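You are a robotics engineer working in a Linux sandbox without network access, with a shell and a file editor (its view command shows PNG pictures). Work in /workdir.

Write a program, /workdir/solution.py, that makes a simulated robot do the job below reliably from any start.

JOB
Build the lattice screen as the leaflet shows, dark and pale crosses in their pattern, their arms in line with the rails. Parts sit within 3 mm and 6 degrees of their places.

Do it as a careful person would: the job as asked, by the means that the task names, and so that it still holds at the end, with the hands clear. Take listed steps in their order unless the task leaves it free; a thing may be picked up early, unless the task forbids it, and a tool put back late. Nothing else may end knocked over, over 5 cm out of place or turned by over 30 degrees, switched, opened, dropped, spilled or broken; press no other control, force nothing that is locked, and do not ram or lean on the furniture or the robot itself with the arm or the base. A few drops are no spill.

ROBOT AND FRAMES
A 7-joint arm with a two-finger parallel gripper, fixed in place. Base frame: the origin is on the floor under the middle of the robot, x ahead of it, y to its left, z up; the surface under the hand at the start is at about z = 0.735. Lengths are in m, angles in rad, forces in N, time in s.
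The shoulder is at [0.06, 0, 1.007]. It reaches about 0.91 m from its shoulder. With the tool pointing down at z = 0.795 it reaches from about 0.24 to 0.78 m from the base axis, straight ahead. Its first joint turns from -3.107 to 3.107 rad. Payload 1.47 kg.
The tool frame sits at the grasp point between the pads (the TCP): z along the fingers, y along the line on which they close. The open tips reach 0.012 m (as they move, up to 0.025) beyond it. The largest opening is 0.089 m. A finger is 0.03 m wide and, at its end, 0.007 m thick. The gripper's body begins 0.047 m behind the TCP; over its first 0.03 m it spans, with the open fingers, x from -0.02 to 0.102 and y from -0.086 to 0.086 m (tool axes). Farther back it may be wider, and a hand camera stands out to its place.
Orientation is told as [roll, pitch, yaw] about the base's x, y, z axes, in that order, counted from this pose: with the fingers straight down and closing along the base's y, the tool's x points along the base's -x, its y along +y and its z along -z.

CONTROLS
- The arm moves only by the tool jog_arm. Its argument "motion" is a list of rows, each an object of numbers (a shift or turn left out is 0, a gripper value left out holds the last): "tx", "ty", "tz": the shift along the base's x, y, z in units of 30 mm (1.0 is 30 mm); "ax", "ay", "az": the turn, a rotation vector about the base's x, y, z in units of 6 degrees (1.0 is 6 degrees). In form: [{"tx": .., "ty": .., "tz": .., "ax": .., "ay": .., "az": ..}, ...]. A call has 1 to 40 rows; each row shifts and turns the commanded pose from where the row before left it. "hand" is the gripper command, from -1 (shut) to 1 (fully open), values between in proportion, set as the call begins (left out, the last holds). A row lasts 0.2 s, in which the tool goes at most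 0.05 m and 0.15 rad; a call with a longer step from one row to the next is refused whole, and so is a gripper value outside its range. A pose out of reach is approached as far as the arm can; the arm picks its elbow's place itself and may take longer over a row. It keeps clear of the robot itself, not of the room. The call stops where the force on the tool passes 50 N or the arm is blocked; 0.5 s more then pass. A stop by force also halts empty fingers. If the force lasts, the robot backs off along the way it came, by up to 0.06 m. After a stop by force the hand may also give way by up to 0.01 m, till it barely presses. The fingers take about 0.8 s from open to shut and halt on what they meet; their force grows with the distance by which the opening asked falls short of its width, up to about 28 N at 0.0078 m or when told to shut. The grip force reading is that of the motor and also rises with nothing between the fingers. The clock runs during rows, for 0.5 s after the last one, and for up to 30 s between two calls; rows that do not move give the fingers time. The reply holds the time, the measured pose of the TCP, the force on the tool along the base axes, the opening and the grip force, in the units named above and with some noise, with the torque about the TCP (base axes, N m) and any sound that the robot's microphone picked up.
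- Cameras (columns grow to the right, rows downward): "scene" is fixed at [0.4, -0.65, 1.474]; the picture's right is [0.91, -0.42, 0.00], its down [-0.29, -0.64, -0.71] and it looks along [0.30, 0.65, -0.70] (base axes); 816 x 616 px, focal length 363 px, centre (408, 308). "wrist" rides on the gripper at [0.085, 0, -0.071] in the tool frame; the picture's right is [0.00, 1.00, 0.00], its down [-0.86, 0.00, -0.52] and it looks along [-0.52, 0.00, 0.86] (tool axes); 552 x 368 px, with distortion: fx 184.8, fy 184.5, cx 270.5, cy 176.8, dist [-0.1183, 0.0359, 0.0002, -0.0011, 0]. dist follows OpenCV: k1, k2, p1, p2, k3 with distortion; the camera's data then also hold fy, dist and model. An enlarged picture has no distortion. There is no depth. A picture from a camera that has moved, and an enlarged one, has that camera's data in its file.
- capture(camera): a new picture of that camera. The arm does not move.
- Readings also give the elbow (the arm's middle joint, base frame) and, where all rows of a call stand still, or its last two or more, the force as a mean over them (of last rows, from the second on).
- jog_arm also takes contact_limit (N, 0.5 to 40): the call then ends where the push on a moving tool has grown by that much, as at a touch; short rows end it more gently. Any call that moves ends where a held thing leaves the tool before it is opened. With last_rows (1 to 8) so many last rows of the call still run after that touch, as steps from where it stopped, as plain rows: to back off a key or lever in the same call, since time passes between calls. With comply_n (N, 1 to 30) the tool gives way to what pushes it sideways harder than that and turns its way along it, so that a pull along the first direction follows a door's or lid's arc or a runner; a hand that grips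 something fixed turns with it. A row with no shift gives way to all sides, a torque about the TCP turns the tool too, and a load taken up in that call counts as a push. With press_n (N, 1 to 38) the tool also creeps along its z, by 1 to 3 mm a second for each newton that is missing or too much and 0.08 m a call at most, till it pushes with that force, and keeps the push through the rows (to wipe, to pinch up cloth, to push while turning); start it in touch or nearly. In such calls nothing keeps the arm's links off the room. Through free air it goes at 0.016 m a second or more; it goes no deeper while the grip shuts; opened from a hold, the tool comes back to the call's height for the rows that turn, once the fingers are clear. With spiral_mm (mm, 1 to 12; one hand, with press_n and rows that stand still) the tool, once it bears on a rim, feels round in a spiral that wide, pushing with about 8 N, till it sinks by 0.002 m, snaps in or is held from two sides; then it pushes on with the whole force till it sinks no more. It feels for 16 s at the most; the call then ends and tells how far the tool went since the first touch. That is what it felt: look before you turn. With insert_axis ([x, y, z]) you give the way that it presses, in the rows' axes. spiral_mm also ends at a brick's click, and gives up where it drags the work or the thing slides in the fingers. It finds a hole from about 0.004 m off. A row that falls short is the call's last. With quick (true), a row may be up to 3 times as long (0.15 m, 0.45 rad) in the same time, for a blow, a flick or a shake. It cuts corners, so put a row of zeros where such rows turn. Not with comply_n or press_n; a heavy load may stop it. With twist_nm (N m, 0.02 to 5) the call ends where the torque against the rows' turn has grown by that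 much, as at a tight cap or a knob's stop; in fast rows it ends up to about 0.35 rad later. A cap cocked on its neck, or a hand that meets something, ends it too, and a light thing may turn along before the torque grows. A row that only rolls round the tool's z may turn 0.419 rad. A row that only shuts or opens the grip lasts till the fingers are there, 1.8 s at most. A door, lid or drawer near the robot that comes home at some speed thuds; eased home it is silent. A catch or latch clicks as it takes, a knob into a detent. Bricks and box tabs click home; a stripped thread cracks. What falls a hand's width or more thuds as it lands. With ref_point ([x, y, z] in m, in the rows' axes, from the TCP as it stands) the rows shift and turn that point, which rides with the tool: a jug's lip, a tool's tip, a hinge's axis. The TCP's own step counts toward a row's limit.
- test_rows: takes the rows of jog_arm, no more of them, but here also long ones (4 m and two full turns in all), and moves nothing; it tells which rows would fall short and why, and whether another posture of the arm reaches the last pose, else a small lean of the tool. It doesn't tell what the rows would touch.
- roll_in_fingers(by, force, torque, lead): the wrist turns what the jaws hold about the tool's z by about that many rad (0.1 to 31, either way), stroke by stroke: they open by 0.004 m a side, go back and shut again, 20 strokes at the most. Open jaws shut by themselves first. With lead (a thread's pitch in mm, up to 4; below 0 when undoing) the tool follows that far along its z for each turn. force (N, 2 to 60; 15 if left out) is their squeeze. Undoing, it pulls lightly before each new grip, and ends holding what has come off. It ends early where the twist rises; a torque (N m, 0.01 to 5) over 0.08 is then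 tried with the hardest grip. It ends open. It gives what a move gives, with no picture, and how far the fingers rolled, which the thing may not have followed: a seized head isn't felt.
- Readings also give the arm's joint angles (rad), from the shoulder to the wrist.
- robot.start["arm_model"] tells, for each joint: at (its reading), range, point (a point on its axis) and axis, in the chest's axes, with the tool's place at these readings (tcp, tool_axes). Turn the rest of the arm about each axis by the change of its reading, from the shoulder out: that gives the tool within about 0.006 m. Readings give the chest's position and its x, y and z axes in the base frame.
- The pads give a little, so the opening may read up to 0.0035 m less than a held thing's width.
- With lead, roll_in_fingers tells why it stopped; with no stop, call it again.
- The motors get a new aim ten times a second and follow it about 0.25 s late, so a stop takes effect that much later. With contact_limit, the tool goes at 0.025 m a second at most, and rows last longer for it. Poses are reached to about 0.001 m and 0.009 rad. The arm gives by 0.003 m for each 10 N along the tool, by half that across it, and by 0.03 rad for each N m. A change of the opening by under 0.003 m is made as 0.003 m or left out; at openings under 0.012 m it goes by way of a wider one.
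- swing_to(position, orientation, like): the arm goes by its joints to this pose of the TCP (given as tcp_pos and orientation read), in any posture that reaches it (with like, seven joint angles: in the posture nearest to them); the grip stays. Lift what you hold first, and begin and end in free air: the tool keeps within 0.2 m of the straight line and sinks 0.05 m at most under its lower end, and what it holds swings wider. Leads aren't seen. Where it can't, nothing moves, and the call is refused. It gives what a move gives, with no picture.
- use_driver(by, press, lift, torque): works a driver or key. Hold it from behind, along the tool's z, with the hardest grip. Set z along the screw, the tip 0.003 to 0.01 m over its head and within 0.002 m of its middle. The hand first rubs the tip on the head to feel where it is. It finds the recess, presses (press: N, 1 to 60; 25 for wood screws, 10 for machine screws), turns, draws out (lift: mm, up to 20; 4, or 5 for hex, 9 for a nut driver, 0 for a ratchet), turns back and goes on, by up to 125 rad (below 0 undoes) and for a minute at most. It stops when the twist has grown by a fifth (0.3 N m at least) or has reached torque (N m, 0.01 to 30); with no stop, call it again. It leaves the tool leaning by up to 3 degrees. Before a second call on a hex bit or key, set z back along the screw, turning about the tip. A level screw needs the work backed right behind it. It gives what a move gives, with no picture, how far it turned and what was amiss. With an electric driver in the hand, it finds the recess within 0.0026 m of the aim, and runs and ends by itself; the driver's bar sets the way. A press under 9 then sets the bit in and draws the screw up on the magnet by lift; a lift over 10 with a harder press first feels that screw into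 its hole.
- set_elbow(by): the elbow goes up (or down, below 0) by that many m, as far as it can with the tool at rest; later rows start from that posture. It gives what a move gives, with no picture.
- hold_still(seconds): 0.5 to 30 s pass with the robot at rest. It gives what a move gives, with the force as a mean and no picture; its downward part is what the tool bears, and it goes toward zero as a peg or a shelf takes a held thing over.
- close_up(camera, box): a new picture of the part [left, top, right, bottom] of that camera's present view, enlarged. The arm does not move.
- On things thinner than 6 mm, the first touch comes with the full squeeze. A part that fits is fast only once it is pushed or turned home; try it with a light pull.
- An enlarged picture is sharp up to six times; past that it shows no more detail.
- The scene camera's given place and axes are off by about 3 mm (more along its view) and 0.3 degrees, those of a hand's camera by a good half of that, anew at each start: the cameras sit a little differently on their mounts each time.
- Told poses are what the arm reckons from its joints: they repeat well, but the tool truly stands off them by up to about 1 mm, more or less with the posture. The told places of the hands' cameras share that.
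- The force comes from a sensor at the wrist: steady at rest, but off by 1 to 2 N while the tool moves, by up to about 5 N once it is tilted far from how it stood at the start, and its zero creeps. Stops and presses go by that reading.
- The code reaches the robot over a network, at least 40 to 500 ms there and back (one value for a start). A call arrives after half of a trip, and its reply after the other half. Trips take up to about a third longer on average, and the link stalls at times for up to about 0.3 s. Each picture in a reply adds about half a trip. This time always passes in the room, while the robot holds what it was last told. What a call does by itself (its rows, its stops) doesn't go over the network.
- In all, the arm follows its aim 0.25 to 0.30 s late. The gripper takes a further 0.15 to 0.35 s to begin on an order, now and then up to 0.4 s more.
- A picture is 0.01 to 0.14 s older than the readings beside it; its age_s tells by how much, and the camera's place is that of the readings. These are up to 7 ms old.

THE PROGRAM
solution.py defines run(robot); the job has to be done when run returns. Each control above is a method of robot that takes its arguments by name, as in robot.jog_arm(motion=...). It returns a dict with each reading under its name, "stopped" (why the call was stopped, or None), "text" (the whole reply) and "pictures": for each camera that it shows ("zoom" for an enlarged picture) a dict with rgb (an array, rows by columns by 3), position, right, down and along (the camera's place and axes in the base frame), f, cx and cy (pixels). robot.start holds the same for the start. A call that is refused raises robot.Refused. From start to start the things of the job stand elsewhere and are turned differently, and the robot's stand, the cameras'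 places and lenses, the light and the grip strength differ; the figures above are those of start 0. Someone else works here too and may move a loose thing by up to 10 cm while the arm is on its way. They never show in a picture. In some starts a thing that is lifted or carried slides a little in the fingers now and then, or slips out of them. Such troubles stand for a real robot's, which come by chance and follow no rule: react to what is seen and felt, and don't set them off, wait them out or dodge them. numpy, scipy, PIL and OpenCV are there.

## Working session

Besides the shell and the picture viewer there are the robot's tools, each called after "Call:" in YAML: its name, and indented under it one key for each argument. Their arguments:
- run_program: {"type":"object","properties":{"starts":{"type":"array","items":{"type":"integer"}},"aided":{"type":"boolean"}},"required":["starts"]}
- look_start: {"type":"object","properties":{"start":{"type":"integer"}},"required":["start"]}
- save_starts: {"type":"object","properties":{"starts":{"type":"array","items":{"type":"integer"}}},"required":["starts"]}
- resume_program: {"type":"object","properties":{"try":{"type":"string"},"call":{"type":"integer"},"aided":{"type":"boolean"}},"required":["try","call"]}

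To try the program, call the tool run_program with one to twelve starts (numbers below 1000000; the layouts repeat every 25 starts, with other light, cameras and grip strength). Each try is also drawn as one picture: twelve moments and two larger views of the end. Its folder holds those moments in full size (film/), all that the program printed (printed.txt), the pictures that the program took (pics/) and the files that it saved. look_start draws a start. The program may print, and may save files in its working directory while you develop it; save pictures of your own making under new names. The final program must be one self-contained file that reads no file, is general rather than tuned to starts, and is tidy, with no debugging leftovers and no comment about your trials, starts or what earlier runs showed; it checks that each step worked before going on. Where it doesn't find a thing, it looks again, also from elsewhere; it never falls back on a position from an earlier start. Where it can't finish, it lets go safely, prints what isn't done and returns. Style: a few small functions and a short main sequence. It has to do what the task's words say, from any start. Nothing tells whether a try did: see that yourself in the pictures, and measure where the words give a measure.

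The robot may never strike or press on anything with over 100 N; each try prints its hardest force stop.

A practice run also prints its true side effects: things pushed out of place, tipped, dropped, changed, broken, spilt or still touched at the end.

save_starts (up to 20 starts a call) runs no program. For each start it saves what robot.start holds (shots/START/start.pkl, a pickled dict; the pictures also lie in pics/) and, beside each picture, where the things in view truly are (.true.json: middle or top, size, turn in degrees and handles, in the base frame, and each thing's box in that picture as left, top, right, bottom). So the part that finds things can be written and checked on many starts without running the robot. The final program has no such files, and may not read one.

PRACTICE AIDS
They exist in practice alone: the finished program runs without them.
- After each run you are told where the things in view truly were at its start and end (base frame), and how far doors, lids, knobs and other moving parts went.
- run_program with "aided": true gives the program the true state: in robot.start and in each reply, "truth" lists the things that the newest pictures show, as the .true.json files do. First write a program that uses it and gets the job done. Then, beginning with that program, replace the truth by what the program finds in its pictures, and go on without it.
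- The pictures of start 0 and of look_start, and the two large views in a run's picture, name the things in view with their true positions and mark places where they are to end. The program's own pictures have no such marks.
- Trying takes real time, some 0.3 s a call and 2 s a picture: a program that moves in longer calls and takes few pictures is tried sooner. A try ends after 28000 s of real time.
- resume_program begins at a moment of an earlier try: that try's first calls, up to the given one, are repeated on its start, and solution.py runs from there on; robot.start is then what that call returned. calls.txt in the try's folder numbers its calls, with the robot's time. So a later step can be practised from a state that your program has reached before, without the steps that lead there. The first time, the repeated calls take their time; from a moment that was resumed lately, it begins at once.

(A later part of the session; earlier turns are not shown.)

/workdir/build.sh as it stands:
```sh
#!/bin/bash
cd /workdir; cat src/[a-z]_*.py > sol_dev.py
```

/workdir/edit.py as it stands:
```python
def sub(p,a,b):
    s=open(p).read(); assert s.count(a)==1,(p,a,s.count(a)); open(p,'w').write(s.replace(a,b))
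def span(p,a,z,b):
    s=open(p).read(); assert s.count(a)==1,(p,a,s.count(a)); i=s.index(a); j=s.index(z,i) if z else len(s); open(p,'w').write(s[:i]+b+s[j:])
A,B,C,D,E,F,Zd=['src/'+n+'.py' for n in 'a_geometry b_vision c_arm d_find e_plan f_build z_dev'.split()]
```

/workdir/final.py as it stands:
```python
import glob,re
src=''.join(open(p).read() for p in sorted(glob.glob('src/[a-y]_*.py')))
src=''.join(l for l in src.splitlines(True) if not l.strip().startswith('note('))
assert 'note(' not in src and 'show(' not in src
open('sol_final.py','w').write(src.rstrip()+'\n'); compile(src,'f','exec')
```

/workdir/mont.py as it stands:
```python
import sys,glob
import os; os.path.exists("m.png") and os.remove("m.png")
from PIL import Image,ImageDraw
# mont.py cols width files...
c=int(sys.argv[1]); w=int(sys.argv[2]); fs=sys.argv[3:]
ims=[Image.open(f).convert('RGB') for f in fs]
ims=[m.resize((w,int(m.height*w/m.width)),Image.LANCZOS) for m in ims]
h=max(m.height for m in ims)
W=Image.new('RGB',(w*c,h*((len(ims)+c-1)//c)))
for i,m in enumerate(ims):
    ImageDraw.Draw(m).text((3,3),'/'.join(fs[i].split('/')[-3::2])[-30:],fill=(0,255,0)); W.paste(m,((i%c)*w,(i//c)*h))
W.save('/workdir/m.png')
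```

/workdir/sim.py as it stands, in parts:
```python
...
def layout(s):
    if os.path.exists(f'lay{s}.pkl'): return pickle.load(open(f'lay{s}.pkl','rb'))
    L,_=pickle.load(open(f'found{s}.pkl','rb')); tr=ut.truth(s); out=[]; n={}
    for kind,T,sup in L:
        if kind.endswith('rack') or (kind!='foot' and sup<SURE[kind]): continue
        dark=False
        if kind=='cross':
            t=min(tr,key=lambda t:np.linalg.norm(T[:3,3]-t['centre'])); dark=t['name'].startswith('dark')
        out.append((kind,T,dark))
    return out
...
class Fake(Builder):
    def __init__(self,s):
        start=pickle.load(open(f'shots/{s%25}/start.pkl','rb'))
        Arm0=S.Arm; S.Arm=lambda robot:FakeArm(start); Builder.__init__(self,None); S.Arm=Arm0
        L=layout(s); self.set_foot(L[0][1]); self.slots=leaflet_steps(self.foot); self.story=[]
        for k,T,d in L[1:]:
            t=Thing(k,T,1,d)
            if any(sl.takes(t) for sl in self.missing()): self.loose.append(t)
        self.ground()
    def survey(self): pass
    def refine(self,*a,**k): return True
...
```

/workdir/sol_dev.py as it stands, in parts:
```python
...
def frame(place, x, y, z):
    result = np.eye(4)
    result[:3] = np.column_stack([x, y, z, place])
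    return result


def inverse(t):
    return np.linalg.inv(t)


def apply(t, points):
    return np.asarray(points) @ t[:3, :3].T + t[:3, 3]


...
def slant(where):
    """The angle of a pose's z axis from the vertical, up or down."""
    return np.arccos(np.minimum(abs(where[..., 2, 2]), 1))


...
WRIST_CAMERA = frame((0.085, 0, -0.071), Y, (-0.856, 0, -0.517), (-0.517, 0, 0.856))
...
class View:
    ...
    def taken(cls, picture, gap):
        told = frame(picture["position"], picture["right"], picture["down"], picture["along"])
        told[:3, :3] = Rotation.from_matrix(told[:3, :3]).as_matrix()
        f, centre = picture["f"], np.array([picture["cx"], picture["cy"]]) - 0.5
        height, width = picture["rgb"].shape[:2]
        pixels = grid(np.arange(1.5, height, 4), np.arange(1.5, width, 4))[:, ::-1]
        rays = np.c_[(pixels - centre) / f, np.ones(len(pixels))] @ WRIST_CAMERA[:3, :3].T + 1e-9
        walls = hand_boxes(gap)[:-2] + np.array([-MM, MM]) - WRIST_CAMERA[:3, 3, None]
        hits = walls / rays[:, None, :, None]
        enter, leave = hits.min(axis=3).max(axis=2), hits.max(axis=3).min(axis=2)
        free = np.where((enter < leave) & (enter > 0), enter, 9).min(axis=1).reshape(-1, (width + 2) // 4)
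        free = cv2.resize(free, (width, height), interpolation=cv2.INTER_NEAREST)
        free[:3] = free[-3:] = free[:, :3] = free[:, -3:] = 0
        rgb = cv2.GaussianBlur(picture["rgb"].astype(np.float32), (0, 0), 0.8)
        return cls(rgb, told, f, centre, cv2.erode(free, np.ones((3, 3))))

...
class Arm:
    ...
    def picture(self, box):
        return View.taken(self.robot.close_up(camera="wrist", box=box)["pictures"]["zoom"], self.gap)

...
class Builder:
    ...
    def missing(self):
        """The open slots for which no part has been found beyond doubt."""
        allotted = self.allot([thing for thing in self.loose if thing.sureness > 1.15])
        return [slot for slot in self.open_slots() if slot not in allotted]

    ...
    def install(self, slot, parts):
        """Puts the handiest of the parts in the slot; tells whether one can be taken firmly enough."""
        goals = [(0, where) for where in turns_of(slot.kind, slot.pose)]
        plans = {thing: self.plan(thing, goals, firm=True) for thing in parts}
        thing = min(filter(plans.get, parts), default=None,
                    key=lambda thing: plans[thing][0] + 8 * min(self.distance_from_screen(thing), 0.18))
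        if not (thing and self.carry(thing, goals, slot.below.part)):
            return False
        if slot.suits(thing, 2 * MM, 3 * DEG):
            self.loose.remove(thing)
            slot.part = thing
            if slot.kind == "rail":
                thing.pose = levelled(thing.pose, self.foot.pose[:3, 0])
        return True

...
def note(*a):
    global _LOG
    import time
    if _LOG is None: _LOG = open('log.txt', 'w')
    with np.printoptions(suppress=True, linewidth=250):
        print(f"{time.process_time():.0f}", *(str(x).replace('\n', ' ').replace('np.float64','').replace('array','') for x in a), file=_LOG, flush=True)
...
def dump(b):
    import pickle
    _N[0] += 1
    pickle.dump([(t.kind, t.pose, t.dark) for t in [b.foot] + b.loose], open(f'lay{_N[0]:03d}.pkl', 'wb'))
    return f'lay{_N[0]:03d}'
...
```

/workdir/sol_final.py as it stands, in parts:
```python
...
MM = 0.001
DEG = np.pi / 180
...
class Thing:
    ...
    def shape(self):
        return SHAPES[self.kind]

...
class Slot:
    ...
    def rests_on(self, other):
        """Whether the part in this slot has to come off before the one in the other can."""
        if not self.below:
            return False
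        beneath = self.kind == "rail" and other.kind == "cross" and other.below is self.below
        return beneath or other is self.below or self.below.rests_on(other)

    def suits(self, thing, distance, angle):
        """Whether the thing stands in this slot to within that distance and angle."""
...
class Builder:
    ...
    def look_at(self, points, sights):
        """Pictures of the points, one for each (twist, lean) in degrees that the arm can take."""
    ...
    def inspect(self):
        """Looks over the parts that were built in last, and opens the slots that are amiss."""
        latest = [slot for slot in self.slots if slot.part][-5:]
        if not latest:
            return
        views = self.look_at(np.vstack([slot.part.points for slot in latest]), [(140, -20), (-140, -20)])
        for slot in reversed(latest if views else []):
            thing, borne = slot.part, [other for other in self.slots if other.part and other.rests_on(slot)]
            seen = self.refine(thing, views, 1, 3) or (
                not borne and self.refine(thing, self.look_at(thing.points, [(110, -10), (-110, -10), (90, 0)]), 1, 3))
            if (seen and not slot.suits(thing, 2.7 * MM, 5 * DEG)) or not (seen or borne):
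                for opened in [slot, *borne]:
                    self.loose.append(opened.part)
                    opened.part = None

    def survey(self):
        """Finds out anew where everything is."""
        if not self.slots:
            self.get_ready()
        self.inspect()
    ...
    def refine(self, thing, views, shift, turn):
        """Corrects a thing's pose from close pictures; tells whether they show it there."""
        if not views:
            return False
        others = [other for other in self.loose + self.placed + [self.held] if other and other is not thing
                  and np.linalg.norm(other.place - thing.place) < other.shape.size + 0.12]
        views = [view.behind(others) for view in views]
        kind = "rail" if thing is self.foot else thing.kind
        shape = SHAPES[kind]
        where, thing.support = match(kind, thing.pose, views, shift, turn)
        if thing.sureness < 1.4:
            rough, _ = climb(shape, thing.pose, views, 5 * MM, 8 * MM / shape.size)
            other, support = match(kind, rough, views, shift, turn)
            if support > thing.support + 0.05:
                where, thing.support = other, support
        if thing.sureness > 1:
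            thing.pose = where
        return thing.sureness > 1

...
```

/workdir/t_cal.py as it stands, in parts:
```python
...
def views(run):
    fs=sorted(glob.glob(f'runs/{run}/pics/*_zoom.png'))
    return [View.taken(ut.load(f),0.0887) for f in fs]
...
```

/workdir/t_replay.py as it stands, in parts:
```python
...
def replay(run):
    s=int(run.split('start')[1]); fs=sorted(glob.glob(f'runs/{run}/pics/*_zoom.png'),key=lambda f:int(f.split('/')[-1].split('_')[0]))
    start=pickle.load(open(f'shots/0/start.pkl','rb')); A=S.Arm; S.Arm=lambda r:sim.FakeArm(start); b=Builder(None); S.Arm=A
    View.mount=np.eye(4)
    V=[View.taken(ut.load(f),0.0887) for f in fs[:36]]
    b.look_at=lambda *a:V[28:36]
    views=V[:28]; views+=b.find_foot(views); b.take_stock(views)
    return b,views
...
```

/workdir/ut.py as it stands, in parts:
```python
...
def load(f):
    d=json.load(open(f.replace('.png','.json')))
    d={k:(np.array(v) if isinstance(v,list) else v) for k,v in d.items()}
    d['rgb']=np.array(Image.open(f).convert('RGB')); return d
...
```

View /workdir/m.png

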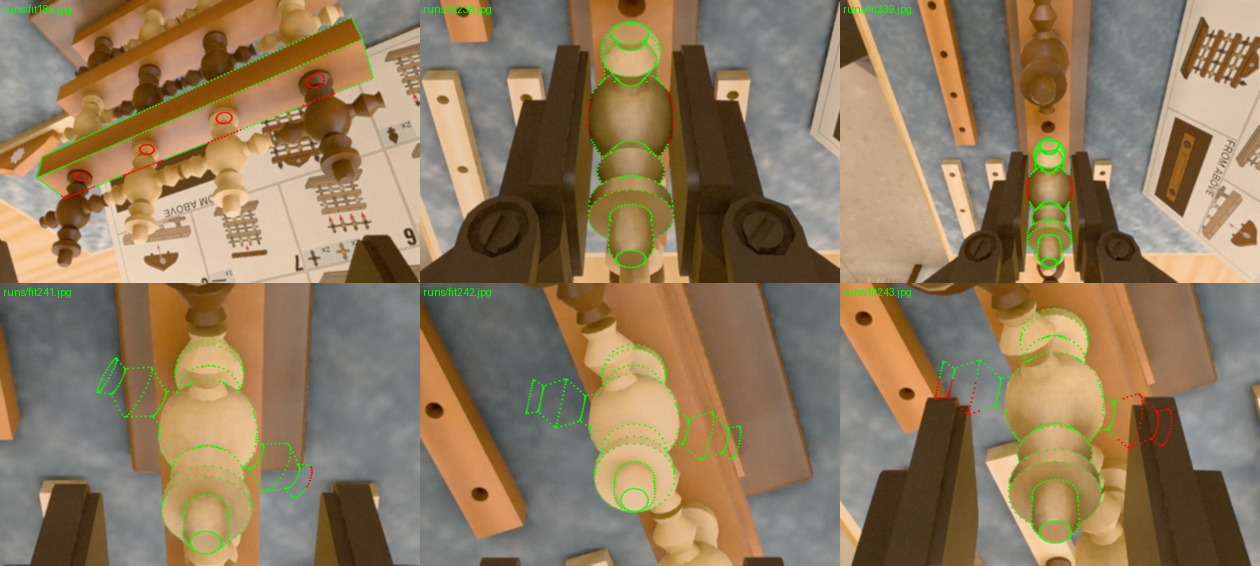

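```bash
cd /workdir; cat > /tmp/e.py <<'E'
from edit import *
span(F,"        for slot in reversed(latest if views else []):","    def survey(self):",'''        for slot in reversed(latest if views else []):
            thing = copy.copy(slot.part)    # while it is in order, the closer look from before holds
            borne = [other for other in self.slots if other.part and other.rests_on(slot)]
            seen = self.refine(thing, views, 1, 3) or (
                not borne and self.refine(thing, self.look_at(thing.points, [(110, -10), (-110, -10), (90, 0)]), 1, 3))
            note("INSPECT", len(borne), seen)
            if (seen and not slot.suits(thing, 3 * MM, 4.5 * DEG)) or not (seen or borne):
                slot.part = thing
                for opened in [slot, *borne]:
                    self.loose.append(opened.part)
                    opened.part = None

''')
sub(F,'''        others = [other for other in self.loose + self.placed + [self.held] if other and other is not thing
                  and np.linalg.norm(other.place - thing.place) < other.shape.size + 0.12]
''','''        others = [other for other in self.loose + self.placed + [self.held]
                  if other and 0 < np.linalg.norm(other.place - thing.place) < other.shape.size + 0.12]
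''')
sub(F,"slot.suits(thing, 2 * MM, 3 * DEG)","slot.suits(thing, 2.5 * MM, 3 * DEG)")
E
PYTHONPATH=. python /tmp/e.py; ./build.sh; python final.py; awk 'length>120' sol_final.py | wc -l; wc -l sol_final.py; python -m pyflakes sol_final.py 2>&1 | head; grep -n -i "trial\|start \|run 0\|debug\|print" sol_final.py | cut -c1-150; timeout 500 python sim.py "[3]" | cut -c1-400
```

```text
0
1750 sol_final.py
python3.13: No module named pyflakes
506:    """Moves a rough pose uphill by random trials of shrinking spread; gives it and its rating."""
509:        trials = random.normal(size=(2, 120, 3)) * random.random((2, 120, 1)) * 0.7 ** round_
510:        trials[:, 0] = 0
511:        poses = nudged(where, trials[0] * shift, trials[1] * turn)
824:    trials = grid(np.arange(-4, 21, 4) * MM, np.arange(-15, 16, 5) * DEG)
825:    slides = nudged(thing.pose, trials[:, :1] * (across * across[2] - Z), trials[:, 1:] * across)
1744:            print("The screen is built.")
1747:            print("Looking again:", mishap)
1750:    print("Not done:", ", ".join(map(str, builder.open_slots())) or "the screen")
3 70s open 0  | fin1/8>P0/14 cro0/22>P0/22 cre0/8>P0/8 rai0/8>S0/8 rai15/4>S15/8 cro15/14>S15/14 cro15/22>S15/14 cro*26/4>P45/22 rai*9/14>P0/8 rai0/8>S0/8 cre0/8>S0/8 fin0/14>S0/8 fin0/14>S0/8
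```

```bash
cd /workdir; sed -i 's/by random trials of/by random steps of/; s/\btrials\b/steps/g' src/b_vision.py src/d_find.py; ./build.sh; python final.py; cp sol_final.py solution.py; rm -rf src_v9; cp -r src src_v9; sed -n 505,515p solution.py; python -c "import solution"
```

```text
def climb(shape, where, views, shift, turn, slacks=(2, 2, 1, 1)):
    """Moves a rough pose uphill by random steps of shrinking spread; gives it and its rating."""
    random = np.random.default_rng(0)
    for round_, slack in enumerate(slacks):
        steps = random.normal(size=(2, 120, 3)) * random.random((2, 120, 1)) * 0.7 ** round_
        steps[:, 0] = 0
        poses = nudged(where, steps[0] * shift, steps[1] * turn)
        ratings = rate(shape, poses, views, slack * MM)
        where = poses[ratings.argmax()]
    return where, ratings.max()
```

Call:
run_program:
  starts: [12,13,14,15,16,17]

```text
start 12: the program ran to its end; ended at 1293 s after 669 calls; force stops 0; side effects: none; picture: runs/023_start12/film.png
truly, at the start (base frame, m): dark turned cross middle [0.117, 0.603, 0.778], turned -48.0 degrees; pale turned cross middle [0.241, 0.309, 0.754], turned -99.0 degrees; pale turned cross middle [0.387, 0.246, 0.778], turned -147.0 degrees; dark turned cross middle [-0.104, 0.663, 0.778], turned 110.0 degrees; lattice rail middle [0.107, 0.701, 0.753], turned -45.0 degrees; pale turned cross middle [0.457, 0.137, 0.778], turned 140.0 degrees; dark turned cross middle [0.01, 0.707, 0.778], turned -65.0 degrees; dark turned cross middle [0.188, 0.477, 0.778], turned -92.0 degrees; pale turned cross middle [0.745, 0.331, 0.745], turned 63.0 degrees; lattice rail middle [0.157, 0.751, 0.753], turned -45.0 degrees; dark turned cross middle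 [-0.043, 0.606, 0.778], turned 122.0 degrees; pale turned cross middle [0.32, 0.336, 0.778], turned -26.0 degrees; pale turned cross middle [0.194, 0.359, 0.754], turned -134.0 degrees; dark turned cross middle [-0.008, 0.564, 0.778], turned -124.0 degrees; lattice rail middle [0.558, 0.212, 0.752], turned -68.0 degrees; arched crest middle [0.586, 0.419, 0.768], turned 88.0 degrees
truly, at the end (base frame, m): dark turned cross middle [0.348, 0.461, 0.804], turned -45.0 degrees; pale turned cross middle [0.241, 0.567, 0.874], turned -45.0 degrees; pale turned cross middle [0.277, 0.532, 0.944], turned 135.0 degrees; dark turned cross middle [0.348, 0.461, 0.944], turned 135.0 degrees; lattice rail middle [0.295, 0.514, 0.839], turned -45.0 degrees; pale turned cross middle [0.348, 0.462, 0.874], turned 135.0 degrees; dark turned cross middle [0.241, 0.567, 0.944], turned -44.0 degrees; dark turned cross middle [0.241, 0.567, 0.804], turned -44.0 degrees; pale turned cross middle [0.312, 0.496, 0.944], turned -45.0 degrees; lattice rail middle [0.295, 0.514, 0.979], turned -45.0 degrees; dark turned cross middle [0.277, 0.532, 0.874], turned 135.0 degrees; pale turned cross middle [0.312, 0.497, 0.804], turned -45.0 degrees; pale turned cross middle [0.277, 0.532, 0.804], turned 135.0 degrees; dark turned cross middle [0.312, 0.497, 0.874], turned -45.0 degrees; lattice rail middle [0.294, 0.514, 0.909], turned -45.0 degrees; arched crest middle [0.295, 0.514, 1.004], turned 135.0 degrees
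The screen is built.

start 13: the program ran to its end; ended at 1577 s after 893 calls; force stops 0; side effects: none; picture: runs/023_start13/film.png
truly, at the start (base frame, m): dark turned cross middle [0.146, 0.688, 0.762], turned -32.0 degrees; pale turned cross middle [0.301, 0.436, 0.778], turned 92.0 degrees; pale turned cross middle [0.267, 0.319, 0.778], turned 111.0 degrees; dark turned cross middle [0.085, 0.544, 0.778], turned -110.0 degrees; lattice rail middle [0.178, 0.701, 0.753], turned -45.0 degrees; pale turned cross middle [0.52, 0.151, 0.778], turned -77.0 degrees; dark turned cross middle [-0.003, 0.781, 0.745], turned -127.0 degrees; dark turned cross middle [0.183, 0.415, 0.778], turned -17.0 degrees; pale turned cross middle [0.257, 0.402, 0.778], turned 140.0 degrees; lattice rail middle [0.249, 0.774, 0.753], turned -42.0 degrees; dark turned cross middle [0.266, 0.502, 0.778], turned 134.0 degrees; pale turned cross middle [0.699, 0.34, 0.778], turned -147.0 degrees; pale turned cross middle [0.386, 0.378, 0.778], turned 147.0 degrees; dark turned cross middle [0.085, 0.798, 0.769], turned -156.0 degrees; lattice rail middle [0.552, 0.296, 0.753], turned -44.0 degrees; arched crest middle [0.581, 0.362, 0.768], turned -34.0 degrees
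truly, at the end (base frame, m): dark turned cross middle [0.407, 0.62, 0.754], turned 74.0 degrees; pale turned cross middle [0.383, 0.496, 0.804], turned 135.0 degrees; pale turned cross middle [0.419, 0.462, 0.874], turned 136.0 degrees; dark turned cross middle [0.348, 0.532, 0.874], turned -45.0 degrees; lattice rail middle [0.366, 0.514, 0.839], turned -45.0 degrees; pale turned cross middle [0.348, 0.532, 0.944], turned -45.0 degrees; dark turned cross middle [0.312, 0.568, 0.944], turned 135.0 degrees; dark turned cross middle [0.419, 0.461, 0.804], turned -45.0 degrees; pale turned cross middle [0.312, 0.567, 0.874], turned 135.0 degrees; lattice rail middle [0.249, 0.774, 0.753], turned -42.0 degrees; dark turned cross middle [0.312, 0.567, 0.804], turned 135.0 degrees; pale turned cross middle [0.383, 0.497, 0.944], turned -45.0 degrees; pale turned cross middle [0.348, 0.532, 0.804], turned 135.0 degrees; dark turned cross middle [0.384, 0.497, 0.874], turned 135.0 degrees; lattice rail middle [0.365, 0.514, 0.909], turned -45.0 degrees; arched crest middle [0.581, 0.362, 0.768], turned -34.0 degrees
Looking again: no dark cross can be taken
Looking again: no dark cross can be taken
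Looking again: no dark cross can be taken
Looking again: no dark cross can be taken
Looking again: no dark cross can be taken
Looking again: there is no free way
Looking again: the arm is held up on its way
Looking again: the arm is held up on its way
Not done: dark cross, rail, crest, finial, finial

start 14: the program ran to its end; ended at 1882 s after 1024 calls; force stops 0; side effects: none; picture: runs/023_start14/film.png
truly, at the start (base frame, m): dark turned cross middle [0.209, 0.536, 0.778], turned 39.0 degrees; pale turned cross middle [0.638, 0.0, 0.778], turned -36.0 degrees; pale turned cross middle [0.549, 0.05, 0.778], turned -78.0 degrees; dark turned cross middle [0.259, 0.467, 0.762], turned 135.0 degrees; lattice rail middle [0.27, 0.603, 0.753], turned 137.0 degrees; pale turned cross middle [0.537, 0.233, 0.778], turned -54.0 degrees; dark turned cross middle [0.193, 0.394, 0.778], turned 106.0 degrees; dark turned cross middle [0.344, 0.359, 0.778], turned 140.0 degrees; pale turned cross middle [0.67, 0.118, 0.778], turned 94.0 degrees; lattice rail middle [0.404, 0.574, 0.753], turned -45.0 degrees; dark turned cross middle [0.456, 0.244, 0.778], turned 164.0 degrees; pale turned cross middle [0.884, 0.177, 0.778], turned 120.0 degrees; pale turned cross middle [0.624, 0.185, 0.778], turned -41.0 degrees; dark turned cross middle [0.286, 0.504, 0.778], turned -57.0 degrees; lattice rail middle [0.837, 0.088, 0.753], turned 139.0 degrees; arched crest middle [0.75, 0.243, 0.772], turned 24.0 degrees
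truly, at the end (base frame, m): dark turned cross middle [0.525, 0.355, 0.874], turned -44.0 degrees; pale turned cross middle [0.596, 0.284, 0.874], turned -45.0 degrees; pale turned cross middle [0.525, 0.355, 0.944], turned -46.0 degrees; dark turned cross middle [0.595, 0.284, 0.944], turned 135.0 degrees; lattice rail middle [0.542, 0.337, 0.909], turned 135.0 degrees; pale turned cross middle [0.56, 0.32, 0.804], turned -45.0 degrees; dark turned cross middle [0.56, 0.319, 0.874], turned 135.0 degrees; dark turned cross middle [0.595, 0.284, 0.804], turned 135.0 degrees; pale turned cross middle [0.489, 0.39, 0.874], turned 135.0 degrees; lattice rail middle [0.543, 0.337, 0.839], turned -45.0 degrees; dark turned cross middle [0.489, 0.39, 0.804], turned 135.0 degrees; pale turned cross middle [0.56, 0.32, 0.944], turned 133.0 degrees; pale turned cross middle [0.525, 0.355, 0.804], turned -45.0 degrees; dark turned cross middle [0.49, 0.391, 0.944], turned -43.0 degrees; lattice rail middle [0.542, 0.337, 0.979], turned 135.0 degrees; arched crest middle [0.543, 0.337, 1.004], turned 134.0 degrees
Looking again: the arm was stopped: stopped in row 4: the held thing left the tool; the commanded pose is now the measured one
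Looking again: the crest is not in the fingers
The screen is built.

start 15: the program ran to its end; ended at 1336 s after 681 calls; force stops 0; side effects: none; picture: runs/023_start15/film.png
truly, at the start (base frame, m): dark turned cross middle [0.242, 0.421, 0.778], turned -64.0 degrees; pale turned cross middle [0.448, 0.079, 0.778], turned -180.0 degrees; pale turned cross middle [0.465, 0.169, 0.778], turned 128.0 degrees; dark turned cross middle [0.055, 0.503, 0.778], turned -61.0 degrees; lattice rail middle [0.162, 0.667, 0.753], turned 142.0 degrees; pale turned cross middle [0.334, 0.368, 0.778], turned -63.0 degrees; dark turned cross middle [0.1, 0.419, 0.778], turned -56.0 degrees; dark turned cross middle [0.292, 0.286, 0.778], turned -40.0 degrees; pale turned cross middle [0.511, 0.317, 0.778], turned -138.0 degrees; lattice rail middle [0.202, 0.738, 0.753], turned -42.0 degrees; dark turned cross middle [0.136, 0.594, 0.778], turned 51.0 degrees; pale turned cross middle [0.209, 0.368, 0.778], turned 95.0 degrees; pale turned cross middle [0.712, 0.162, 0.745], turned 36.0 degrees; dark turned cross middle [0.013, 0.638, 0.778], turned 7.0 degrees; lattice rail middle [0.564, 0.182, 0.753], turned 137.0 degrees; arched crest middle [0.662, 0.332, 0.768], turned 151.0 degrees
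truly, at the end (base frame, m): dark turned cross middle [0.312, 0.497, 0.804], turned -45.0 degrees; pale turned cross middle [0.348, 0.462, 0.944], turned 135.0 degrees; pale turned cross middle [0.419, 0.391, 0.874], turned 135.0 degrees; dark turned cross middle [0.419, 0.391, 0.944], turned -45.0 degrees; lattice rail middle [0.366, 0.444, 0.839], turned 135.0 degrees; pale turned cross middle [0.348, 0.461, 0.804], turned -45.0 degrees; dark turned cross middle [0.383, 0.426, 0.874], turned -45.0 degrees; dark turned cross middle [0.419, 0.391, 0.804], turned -45.0 degrees; pale turned cross middle [0.383, 0.426, 0.804], turned -45.0 degrees; lattice rail middle [0.365, 0.444, 0.909], turned -45.0 degrees; dark turned cross middle [0.348, 0.461, 0.874], turned 135.0 degrees; pale turned cross middle [0.312, 0.497, 0.874], turned 135.0 degrees; pale turned cross middle [0.383, 0.426, 0.944], turned 135.0 degrees; dark turned cross middle [0.312, 0.497, 0.944], turned -45.0 degrees; lattice rail middle [0.365, 0.444, 0.979], turned 135.0 degrees; arched crest middle [0.365, 0.444, 1.004], turned 135.0 degrees
The screen is built.

start 16: the program ran to its end; ended at 1316 s after 757 calls; force stops 0; side effects: none; picture: runs/023_start16/film.png
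truly, at the start (base frame, m): dark turned cross middle [0.199, 0.438, 0.778], turned 170.0 degrees; pale turned cross middle [0.561, 0.175, 0.778], turned 175.0 degrees; pale turned cross middle [0.465, 0.168, 0.778], turned -163.0 degrees; dark turned cross middle [0.29, 0.366, 0.778], turned 29.0 degrees; lattice rail middle [0.204, 0.581, 0.753], turned -39.0 degrees; pale turned cross middle [0.371, 0.231, 0.778], turned -132.0 degrees; dark turned cross middle [0.035, 0.547, 0.778], turned 168.0 degrees; dark turned cross middle [0.231, 0.38, 0.778], turned 8.0 degrees; pale turned cross middle [0.494, 0.238, 0.778], turned -14.0 degrees; lattice rail middle [0.233, 0.732, 0.753], turned 146.0 degrees; dark turned cross middle [0.083, 0.436, 0.778], turned 162.0 degrees; pale turned cross middle [0.504, 0.04, 0.778], turned -45.0 degrees; pale turned cross middle [0.754, 0.214, 0.778], turned -53.0 degrees; dark turned cross middle [0.045, 0.663, 0.745], turned -144.0 degrees; lattice rail middle [0.588, 0.221, 0.753], turned -45.0 degrees; arched crest middle [0.677, 0.342, 0.768], turned 40.0 degrees
truly, at the end (base frame, m): dark turned cross middle [0.454, 0.355, 0.804], turned 135.0 degrees; pale turned cross middle [0.383, 0.426, 0.944], turned 135.0 degrees; pale turned cross middle [0.348, 0.461, 0.874], turned 136.0 degrees; dark turned cross middle [0.348, 0.461, 0.804], turned -45.0 degrees; lattice rail middle [0.401, 0.408, 0.839], turned -45.0 degrees; pale turned cross middle [0.419, 0.39, 0.804], turned -45.0 degrees; dark turned cross middle [0.348, 0.461, 0.944], turned 135.0 degrees; dark turned cross middle [0.383, 0.425, 0.874], turned -45.0 degrees; pale turned cross middle [0.383, 0.426, 0.804], turned -45.0 degrees; lattice rail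 middle [0.401, 0.408, 0.979], turned 135.0 degrees; dark turned cross middle [0.419, 0.39, 0.874], turned 135.0 degrees; pale turned cross middle [0.454, 0.355, 0.874], turned -45.0 degrees; pale turned cross middle [0.418, 0.39, 0.944], turned -45.0 degrees; dark turned cross middle [0.454, 0.355, 0.944], turned 135.0 degrees; lattice rail middle [0.401, 0.408, 0.909], turned -45.0 degrees; arched crest middle [0.401, 0.408, 1.004], turned -45.0 degrees
Looking again: the cross has slipped
The screen is built.

start 17: the program ran to its end; ended at 1269 s after 686 calls; force stops 0; side effects: none; picture: runs/023_start17/film.png
truly, at the start (base frame, m): dark turned cross middle [0.262, 0.403, 0.778], turned 152.0 degrees; pale turned cross middle [0.396, 0.396, 0.778], turned -170.0 degrees; pale turned cross middle [0.467, 0.209, 0.778], turned -143.0 degrees; dark turned cross middle [0.046, 0.651, 0.745], turned 15.0 degrees; lattice rail middle [0.213, 0.716, 0.753], turned -60.0 degrees; pale turned cross middle [0.599, 0.094, 0.778], turned 116.0 degrees; dark turned cross middle [0.226, 0.552, 0.778], turned -121.0 degrees; dark turned cross middle [0.304, 0.446, 0.778], turned -153.0 degrees; pale turned cross middle [0.479, 0.311, 0.778], turned 117.0 degrees; lattice rail middle [0.319, 0.803, 0.753], turned -179.0 degrees; dark turned cross middle [0.332, 0.4, 0.778], turned -127.0 degrees; pale turned cross middle [0.39, 0.286, 0.778], turned 130.0 degrees; pale turned cross middle [0.635, 0.235, 0.778], turned -47.0 degrees; dark turned cross middle [0.362, 0.612, 0.778], turned -139.0 degrees; lattice rail middle [0.659, 0.291, 0.753], turned -45.0 degrees; arched crest middle [0.658, 0.353, 0.768], turned 127.0 degrees
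truly, at the end (base frame, m): dark turned cross middle [0.418, 0.532, 0.944], turned 135.0 degrees; pale turned cross middle [0.454, 0.497, 0.804], turned 135.0 degrees; pale turned cross middle [0.418, 0.532, 0.874], turned 135.0 degrees; dark turned cross middle [0.524, 0.426, 0.944], turned -45.0 degrees; lattice rail middle [0.471, 0.479, 0.909], turned -45.0 degrees; pale turned cross middle [0.489, 0.461, 0.944], turned 135.0 degrees; dark turned cross middle [0.524, 0.426, 0.804], turned -44.0 degrees; dark turned cross middle [0.454, 0.497, 0.874], turned 135.0 degrees; pale turned cross middle [0.489, 0.461, 0.804], turned 136.0 degrees; lattice rail middle [0.471, 0.479, 0.979], turned 135.0 degrees; dark turned cross middle [0.489, 0.462, 0.874], turned -45.0 degrees; pale turned cross middle [0.454, 0.497, 0.944], turned 135.0 degrees; pale turned cross middle [0.524, 0.426, 0.874], turned -45.0 degrees; dark turned cross middle [0.418, 0.532, 0.804], turned 135.0 degrees; lattice rail middle [0.472, 0.479, 0.839], turned -45.0 degrees; arched crest middle [0.472, 0.479, 1.004], turned 135.0 degrees
The screen is built.
```

View /workdir/runs/023_start13/film.png

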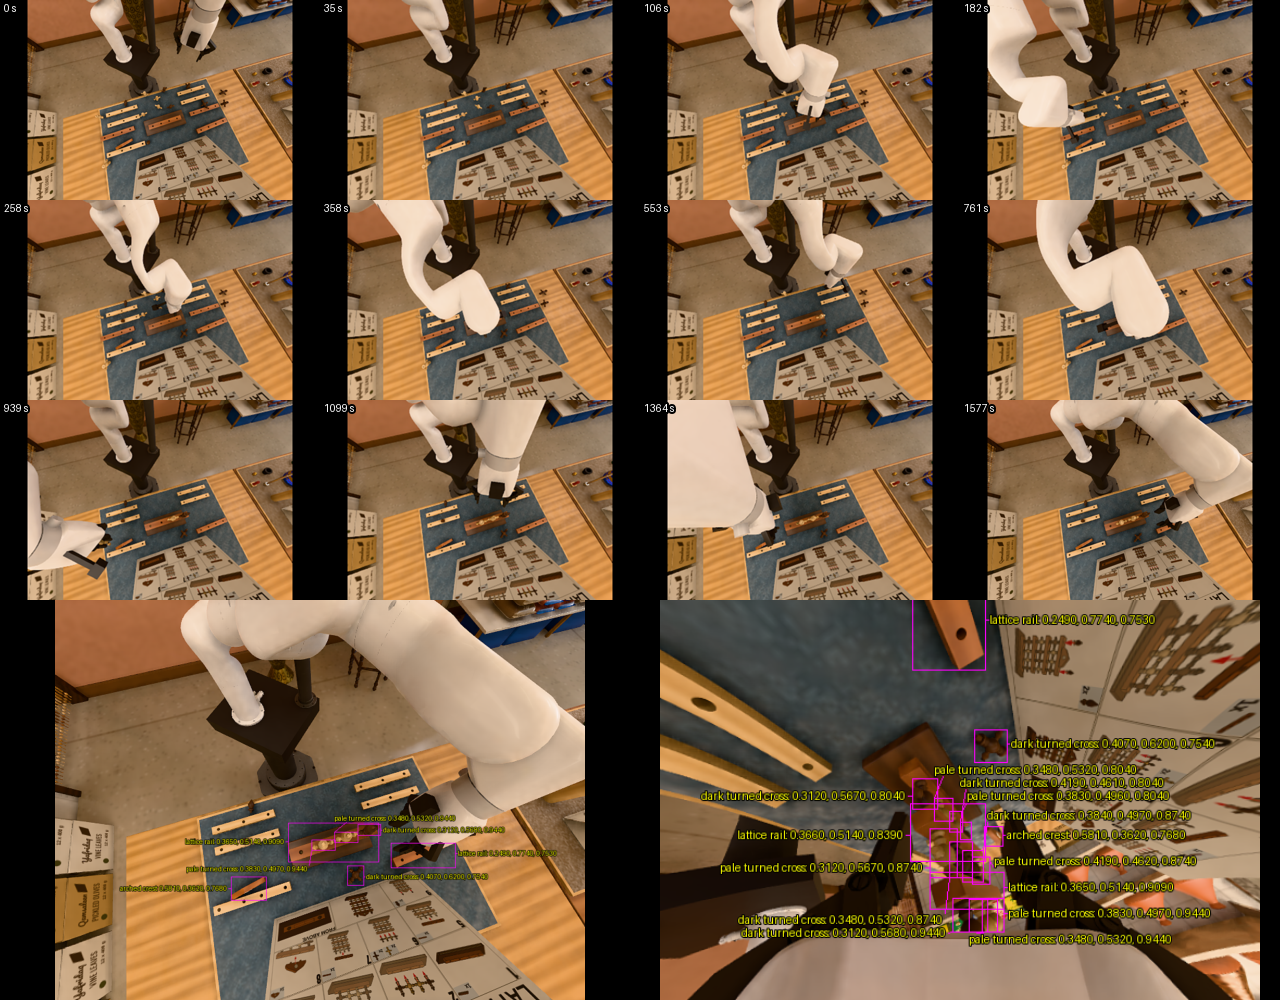

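```bash
cd /workdir; ls runs/023_start13/film | head -20; cat > t_13.py <<'E'
from t_replay import *
import pickle
for s in eval(sys.argv[2]):
    b,_=replay(f'{sys.argv[1]}_start{s}'); print(s,[str(x) for x in b.missing()])
    pickle.dump([(t.kind,t.pose,t.dark) for t in [b.foot]+b.loose],open(f'lay{s}.pkl','wb'))
E
sed -i "s#shots/{s%25}/start.pkl#shots/{s%25 if s%25<12 else 0}/start.pkl#" sim.py; export OMP_NUM_THREADS=1; (python t_13.py 023 "[12,14,15]" > a.txt 2>&1 &); python t_13.py 023 "[13,16,17]"; cat a.txt; python sim.py "[13]"
```

```text
00_0s.png
01_35s.png
02_106s.png
03_182s.png
04_258s.png
05_358s.png
06_553s.png
07_761s.png
08_939s.png
09_1099s.png
10_1364s.png
11_1577s.png
13 []
16 []
17 []
12 []
14 ['rail']
15 []
Still running in the background as job /tmp/bash_jobs.1000/b66dd8b4d39a (pid 3121).
```

```bash
cd /workdir; cat > t_pics.py <<'E'
import sys,glob,json,numpy as np,pickle
from sol_dev import *
run=sys.argv[1]; a,z=float(sys.argv[2]),float(sys.argv[3]); s=int(run.split('start')[1])%25
fs=sorted(glob.glob(f'runs/{run}/pics/*_zoom.png'),key=lambda f:int(f.split('/')[-1].split('_')[0]))
calls=[l.split() for l in open(f'runs/{run}/calls.txt') if 'close_up' in l]
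foot=pickle.load(open(f'lay{s}.pkl','rb'))[0][1]
for f,c in zip(fs,calls):
    if a<=float(c[1])<=z:
        d=json.load(open(f.replace('.png','.json'))); T=frame(d['position'],d['right'],d['down'],d['along'])@inverse(WRIST_CAMERA)
        print(c[0],c[1],f.split('/')[-1],apply(inverse(foot),T[:3,3]).round(3),round(slant(T)/DEG))
E
python t_pics.py 023_start13 75 330; python - <<'E'
import pickle,numpy as np
from sol_dev import *
L=pickle.load(open('lay13.pkl','rb'))
for k,T,d in L[1:]: print(k,d,apply(inverse(L[0][1]),T[:3,3]).round(3),round(slant(T)/DEG))
E
cat /tmp/bash_jobs.1000/b66dd8b4d39a/stdout | tail -2
```

```text
68 95.8 080_zoom.png [0.03  0.004 0.115] 0
71 100.3 084_zoom.png [0.152 0.034 0.123] 30
75 106.6 089_zoom.png [-0.008 -0.023  0.115] 25
79 113.1 094_zoom.png [-0.003  0.026  0.114] 1
83 119.5 099_zoom.png [ 0.024 -0.013  0.115] 25
86 124.9 103_zoom.png [-0.146 -0.039  0.123] 30
89 129.4 106_zoom.png [-0.025 -0.008  0.114] 0
94 168.1 112_zoom.png [0.125 0.076 0.074] 1
97 172.1 116_zoom.png [0.126 0.077 0.019] 1
101 176.9 120_zoom.png [0.126 0.076 0.041] 1
104 182.7 124_zoom.png [ 0.24  -0.086  0.049] 1
109 191.4 130_zoom.png [ 0.24  -0.086  0.068] 0
114 204.2 136_zoom.png [-0.264 -0.021  0.077] 13
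117 208.2 139_zoom.png [-0.271 -0.013  0.023] 12
121 213.3 143_zoom.png [-0.271 -0.012  0.045] 13
125 225.0 148_zoom.png [-0.113  0.074  0.035] 22
131 237.6 155_zoom.png [-0.116  0.059  0.047] 22
137 252.5 162_zoom.png [-0.061 -0.08   0.08 ] 0
140 256.6 165_zoom.png [-0.061 -0.08   0.025] 0
144 261.7 170_zoom.png [-0.061 -0.08   0.047] 0
147 267.9 173_zoom.png [-0.074 -0.002  0.075] 1
152 277.6 179_zoom.png [-0.073  0.001  0.096] 1
156 285.6 183_zoom.png [ 0.111 -0.083  0.081] 1
159 289.3 187_zoom.png [ 0.111 -0.083  0.025] 1
163 294.4 191_zoom.png [ 0.111 -0.083  0.047] 0
166 301.2 194_zoom.png [-0.025 -0.     0.077] 0
171 311.5 200_zoom.png [-0.025 -0.     0.096] 1
176 322.9 206_zoom.png [ 0.011 -0.101  0.081] 1
179 326.6 209_zoom.png [ 0.011 -0.1    0.026] 1
cross True [-0.062 -0.079  0.009] 0
cross False [ 0.111 -0.082  0.009] 0
cross False [ 0.01  -0.101  0.009] 0
cross True [-0.399  0.003  0.   ] 0
rail False [-0.266  0.103 -0.016] 1
cross False [ 0.003 -0.156  0.009] 0
cross True [-0.059 -0.199  0.009] 0
cross True [-0.22  -0.177  0.009] 0
cross False [0.359 0.112 0.009] 0
rail False [-0.265  0.001 -0.016] 1
cross True [-0.278 -0.032 -0.007] 67
cross False [ 0.068 -0.208  0.009] 0
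cross False [ 0.366 -0.147  0.009] 0
cross True [-0.45  -0.071 -0.024] 90
rail False [ 0.286 -0.021 -0.015] 6
crest False [ 0.26   0.045 -0.001] 0
finial False [ 0.125  0.077 -0.003] 0
finial False [ 0.208 -0.194 -0.015] 87
14 ['rail']
15 []
```

```bash
cd /workdir; P=runs/023_start13/pics; python mont.py 3 420 $P/{136,148,155,173,194}_zoom.png runs/023_start13/film/04_258s.png; ps aux | grep sim.py | head -2; python t_pics.py 023_start13 1380 1577 | awk 'NR%2==0'; tail -60 runs/023_start13/calls.txt | tr '\n' ';'
```

```text
agent     3177  0.0  0.0   4320  2684 ?        S    06:50   0:00 grep sim.py
810 1418.4 867_zoom.png [-0.031 -0.059  0.241] 20
816 1427.0 873_zoom.png [-0.287 -0.274  0.252] 0
820 1430.7 877_zoom.png [-0.186 -0.167  0.252] 0
824 1434.3 881_zoom.png [-0.06  -0.091  0.252] 0
828 1438.0 886_zoom.png [ 0.084 -0.053  0.252] 0
833 1443.2 891_zoom.png [ 0.231 -0.056  0.252] 0
837 1446.9 895_zoom.png [ 0.372 -0.099  0.252] 0
841 1450.6 899_zoom.png [ 0.496 -0.18   0.252] 0
847 1460.6 905_zoom.png [ 0.522 -0.206  0.251] 0
851 1464.3 909_zoom.png [ 0.404 -0.117  0.252] 1
855 1468.0 913_zoom.png [ 0.266 -0.064  0.251] 0
859 1471.7 917_zoom.png [ 0.12  -0.051  0.252] 0
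864 1477.0 922_zoom.png [-0.025 -0.079  0.251] 0
868 1480.6 926_zoom.png [-0.156 -0.145  0.252] 0
873 1485.5 931_zoom.png [-0.264 -0.246  0.252] 1
834 1445.5 s jog_arm;835 1446.4 s jog_arm;836 1446.6 s close_up;837 1446.9 s close_up;838 1449.2 s jog_arm;839 1450.1 s jog_arm;840 1450.3 s close_up;841 1450.6 s close_up;842 1454.3 s jog_arm;843 1457.6 s jog_arm;844 1459.2 s swing_to;845 1460.1 s jog_arm;846 1460.2 s close_up;847 1460.6 s close_up;848 1462.9 s jog_arm;849 1463.8 s jog_arm;850 1464.0 s close_up;851 1464.3 s close_up;852 1466.6 s jog_arm;853 1467.5 s jog_arm;854 1467.7 s close_up;855 1468.0 s close_up;856 1470.3 s jog_arm;857 1471.2 s jog_arm;858 1471.4 s close_up;859 1471.7 s close_up;860 1473.9 s jog_arm;861 1475.5 s swing_to;862 1476.5 s jog_arm;863 1476.6 s close_up;864 1477.0 s close_up;865 1479.2 s jog_arm;866 1480.2 s jog_arm;867 1480.3 s close_up;868 1480.6 s close_up;869 1482.9 s jog_arm;870 1484.1 s swing_to;871 1485.0 s jog_arm;872 1485.2 s close_up;873 1485.5 s close_up;874 1503.7 s jog_arm;875 1507.1 s jog_arm;876 1510.3 s jog_arm;877 1513.2 s jog_arm;878 1514.1 s jog_arm;879 1515.0 s jog_arm;880 1515.2 s close_up;881 1522.5 s jog_arm;882 1551.7 s jog_arm;883 1552.8 s jog_arm;884 1557.1 s jog_arm;885 1560.5 s jog_arm;886 1563.9 s jog_arm;887 1565.2 s jog_arm;888 1566.3 s jog_arm;889 1569.7 s jog_arm;890 1572.5 s jog_arm;891 1574.7 s jog_arm;892 1575.8 s jog_arm;893 1577.1 s jog_arm;
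```

View /workdir/m.png

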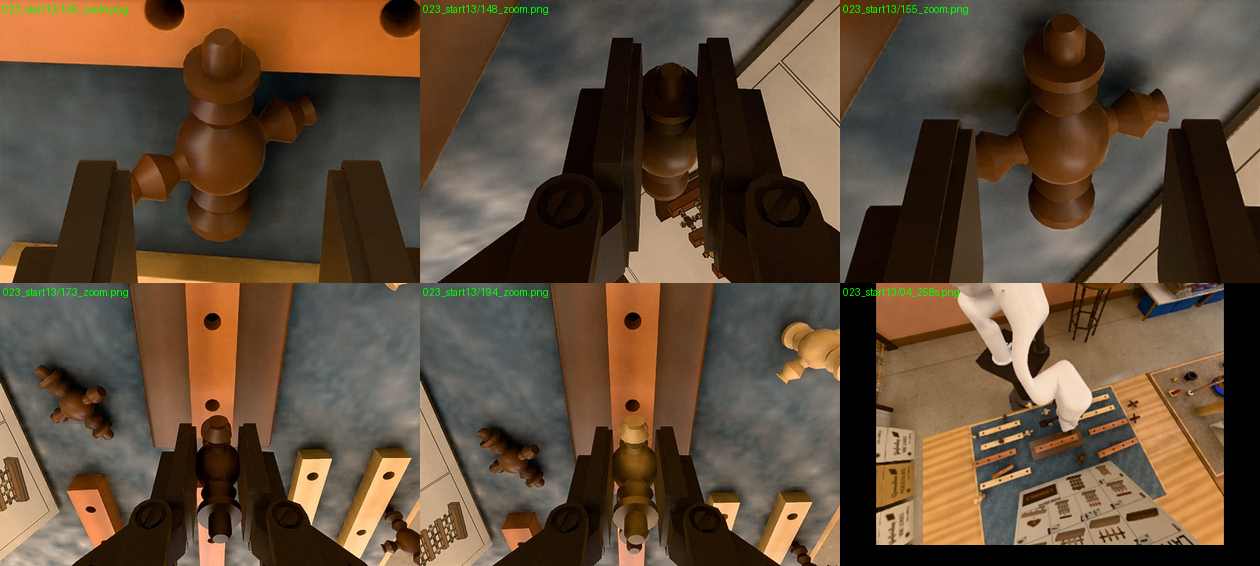

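```bash
cd /workdir; python t_pics.py 023_start13 1500 1577; cat /tmp/bash_jobs.1000/b66dd8b4d39a/stdout | tail -1
```

```text
880 1515.2 939_zoom.png [-0.148  0.062  0.049] 43
15 []
```

```bash
cd /workdir; python t_pics.py 023_start13 690 1420 | awk '{z=$(NF-1); sub(/\]/,"",z); if (z=="") z=$(NF-2); if (z+0<0.16) print}'; sleep 100; cat /tmp/bash_jobs.1000/b66dd8b4d39a/stdout | tail -1; sed -n 60,80p sim.py
```

```text
391 740.1 436_zoom.png [ 0.286 -0.029  0.06 ] 6
394 744.2 439_zoom.png [ 0.286 -0.024  0.005] 5
398 749.1 443_zoom.png [ 0.287 -0.023  0.026] 1
420 793.4 466_zoom.png [-0.378 -0.062  0.037] 45
423 797.3 469_zoom.png [-0.417 -0.067 -0.002] 45
427 802.5 474_zoom.png [-0.417 -0.067  0.02 ] 45
431 815.5 478_zoom.png [-0.299 -0.087  0.072] 45
436 827.3 483_zoom.png [-0.267 -0.088  0.078] 45
441 836.9 488_zoom.png [-0.321 -0.085  0.085] 0
444 840.9 491_zoom.png [-0.32  -0.086  0.029] 0
448 846.1 496_zoom.png [-0.32  -0.086  0.051] 1
464 882.8 512_zoom.png [ 0.366 -0.147  0.08 ] 0
467 886.6 515_zoom.png [ 0.366 -0.148  0.026] 0
471 891.5 520_zoom.png [ 0.366 -0.148  0.047] 0
486 922.5 535_zoom.png [0.356 0.094 0.078] 15
489 926.5 538_zoom.png [0.359 0.108 0.026] 15
493 931.6 542_zoom.png [0.359 0.108 0.048] 15
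13 139s open 0  | fin0/8>P0/14 cro*12/2>P21/2 rai1/8>S0/8 cro*45/2>P45/22 rai6/4>S0/8 cro*15/22>P15/22 cro15/8>S15/14 cro*45/4>P45/22 rai*16/8>P0/8 rai0/8>S0/8 cre0/4>S0/8 fin0/14>S0/8 fin*3/8>P0/8 fin*45/8>P45/4 fin0/14>S0/8
                g=b.free_places(th,b.mat_places(kind,LYING)); g=[w for _,w in g if b.distance_from_screen(Thing(kind,w))>0.13]; th.pose=g[np.random.default_rng(s).integers(len(g))]; b.loose.append(th)
        try:
            b.build()
        except Mishap as m: msg=m
        print(s,f'{time.time()-t:.0f}s','open',len(b.open_slots()),msg,'|',*[x for x in b.story if not(x.startswith('cro0/') and '>S0' in x and not x.startswith(('cro0/2>','cro0/4>')))],flush=True)
```

```bash
cd /workdir; python t_pics.py 023_start13 540 790 | awk '{printf "%s | ", $0} NR%2==0{print ""}'; python - <<'E'
import cv2,glob,numpy as np
fs=sorted(glob.glob('runs/023_start13/film/*.png'))[5:9]
ims=[cv2.imread(f) for f in fs]; h,w=ims[0].shape[:2]
ims=[cv2.resize(i[int(h*.5):int(h*.85),int(w*.35):int(w*.8)],(640,380)) for i in ims]
cv2.imwrite('m.png',np.vstack([np.hstack(ims[:2]),np.hstack(ims[2:])]))
E
```

```text
292 546.0 331_zoom.png [-0.22  -0.177  0.081] 0 | 295 549.7 334_zoom.png [-0.221 -0.177  0.026] 0 | 
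299 554.8 339_zoom.png [-0.22  -0.177  0.047] 0 | 304 566.8 344_zoom.png [-0.025  0.     0.147] 1 | 
309 577.1 349_zoom.png [-0.025  0.002  0.166] 1 | 314 591.2 355_zoom.png [-0.38  -0.019  0.094] 15 | 
317 595.1 358_zoom.png [-0.39  -0.008  0.04 ] 15 | 321 600.2 362_zoom.png [-0.39  -0.007  0.062] 15 | 
324 608.6 365_zoom.png [-0.31  -0.094  0.079] 15 | 329 619.7 371_zoom.png [-0.302 -0.102  0.096] 15 | 
334 628.7 376_zoom.png [-0.32  -0.085  0.085] 0 | 337 632.6 379_zoom.png [-0.32  -0.085  0.029] 1 | 
341 637.7 383_zoom.png [-0.32  -0.085  0.052] 0 | 345 648.1 387_zoom.png [0.026 0.    0.147] 0 | 
350 658.5 393_zoom.png [ 0.026 -0.     0.166] 0 | 356 671.2 399_zoom.png [ 0.07  -0.208  0.081] 0 | 
359 675.0 402_zoom.png [ 0.069 -0.208  0.026] 0 | 363 680.0 406_zoom.png [ 0.069 -0.208  0.048] 0 | 
367 688.4 411_zoom.png [0.076 0.    0.148] 1 | 372 699.0 416_zoom.png [ 0.076 -0.     0.167] 1 | 
379 713.1 423_zoom.png [ 0.055 -0.04   0.201] 20 | 384 724.1 429_zoom.png [-0.03  -0.062  0.201] 20 | 
391 740.1 436_zoom.png [ 0.286 -0.029  0.06 ] 6 | 394 744.2 439_zoom.png [ 0.286 -0.024  0.005] 5 | 
398 749.1 443_zoom.png [ 0.287 -0.023  0.026] 1 | 401 755.9 446_zoom.png [ 0.001 -0.001  0.184] 1 | 
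406 764.5 452_zoom.png [ 0.001 -0.001  0.204] 0 | 410 770.3 456_zoom.png [ 0.054 -0.04   0.211] 20 | 
415 781.5 461_zoom.png [-0.03  -0.061  0.211] 20 | 
```

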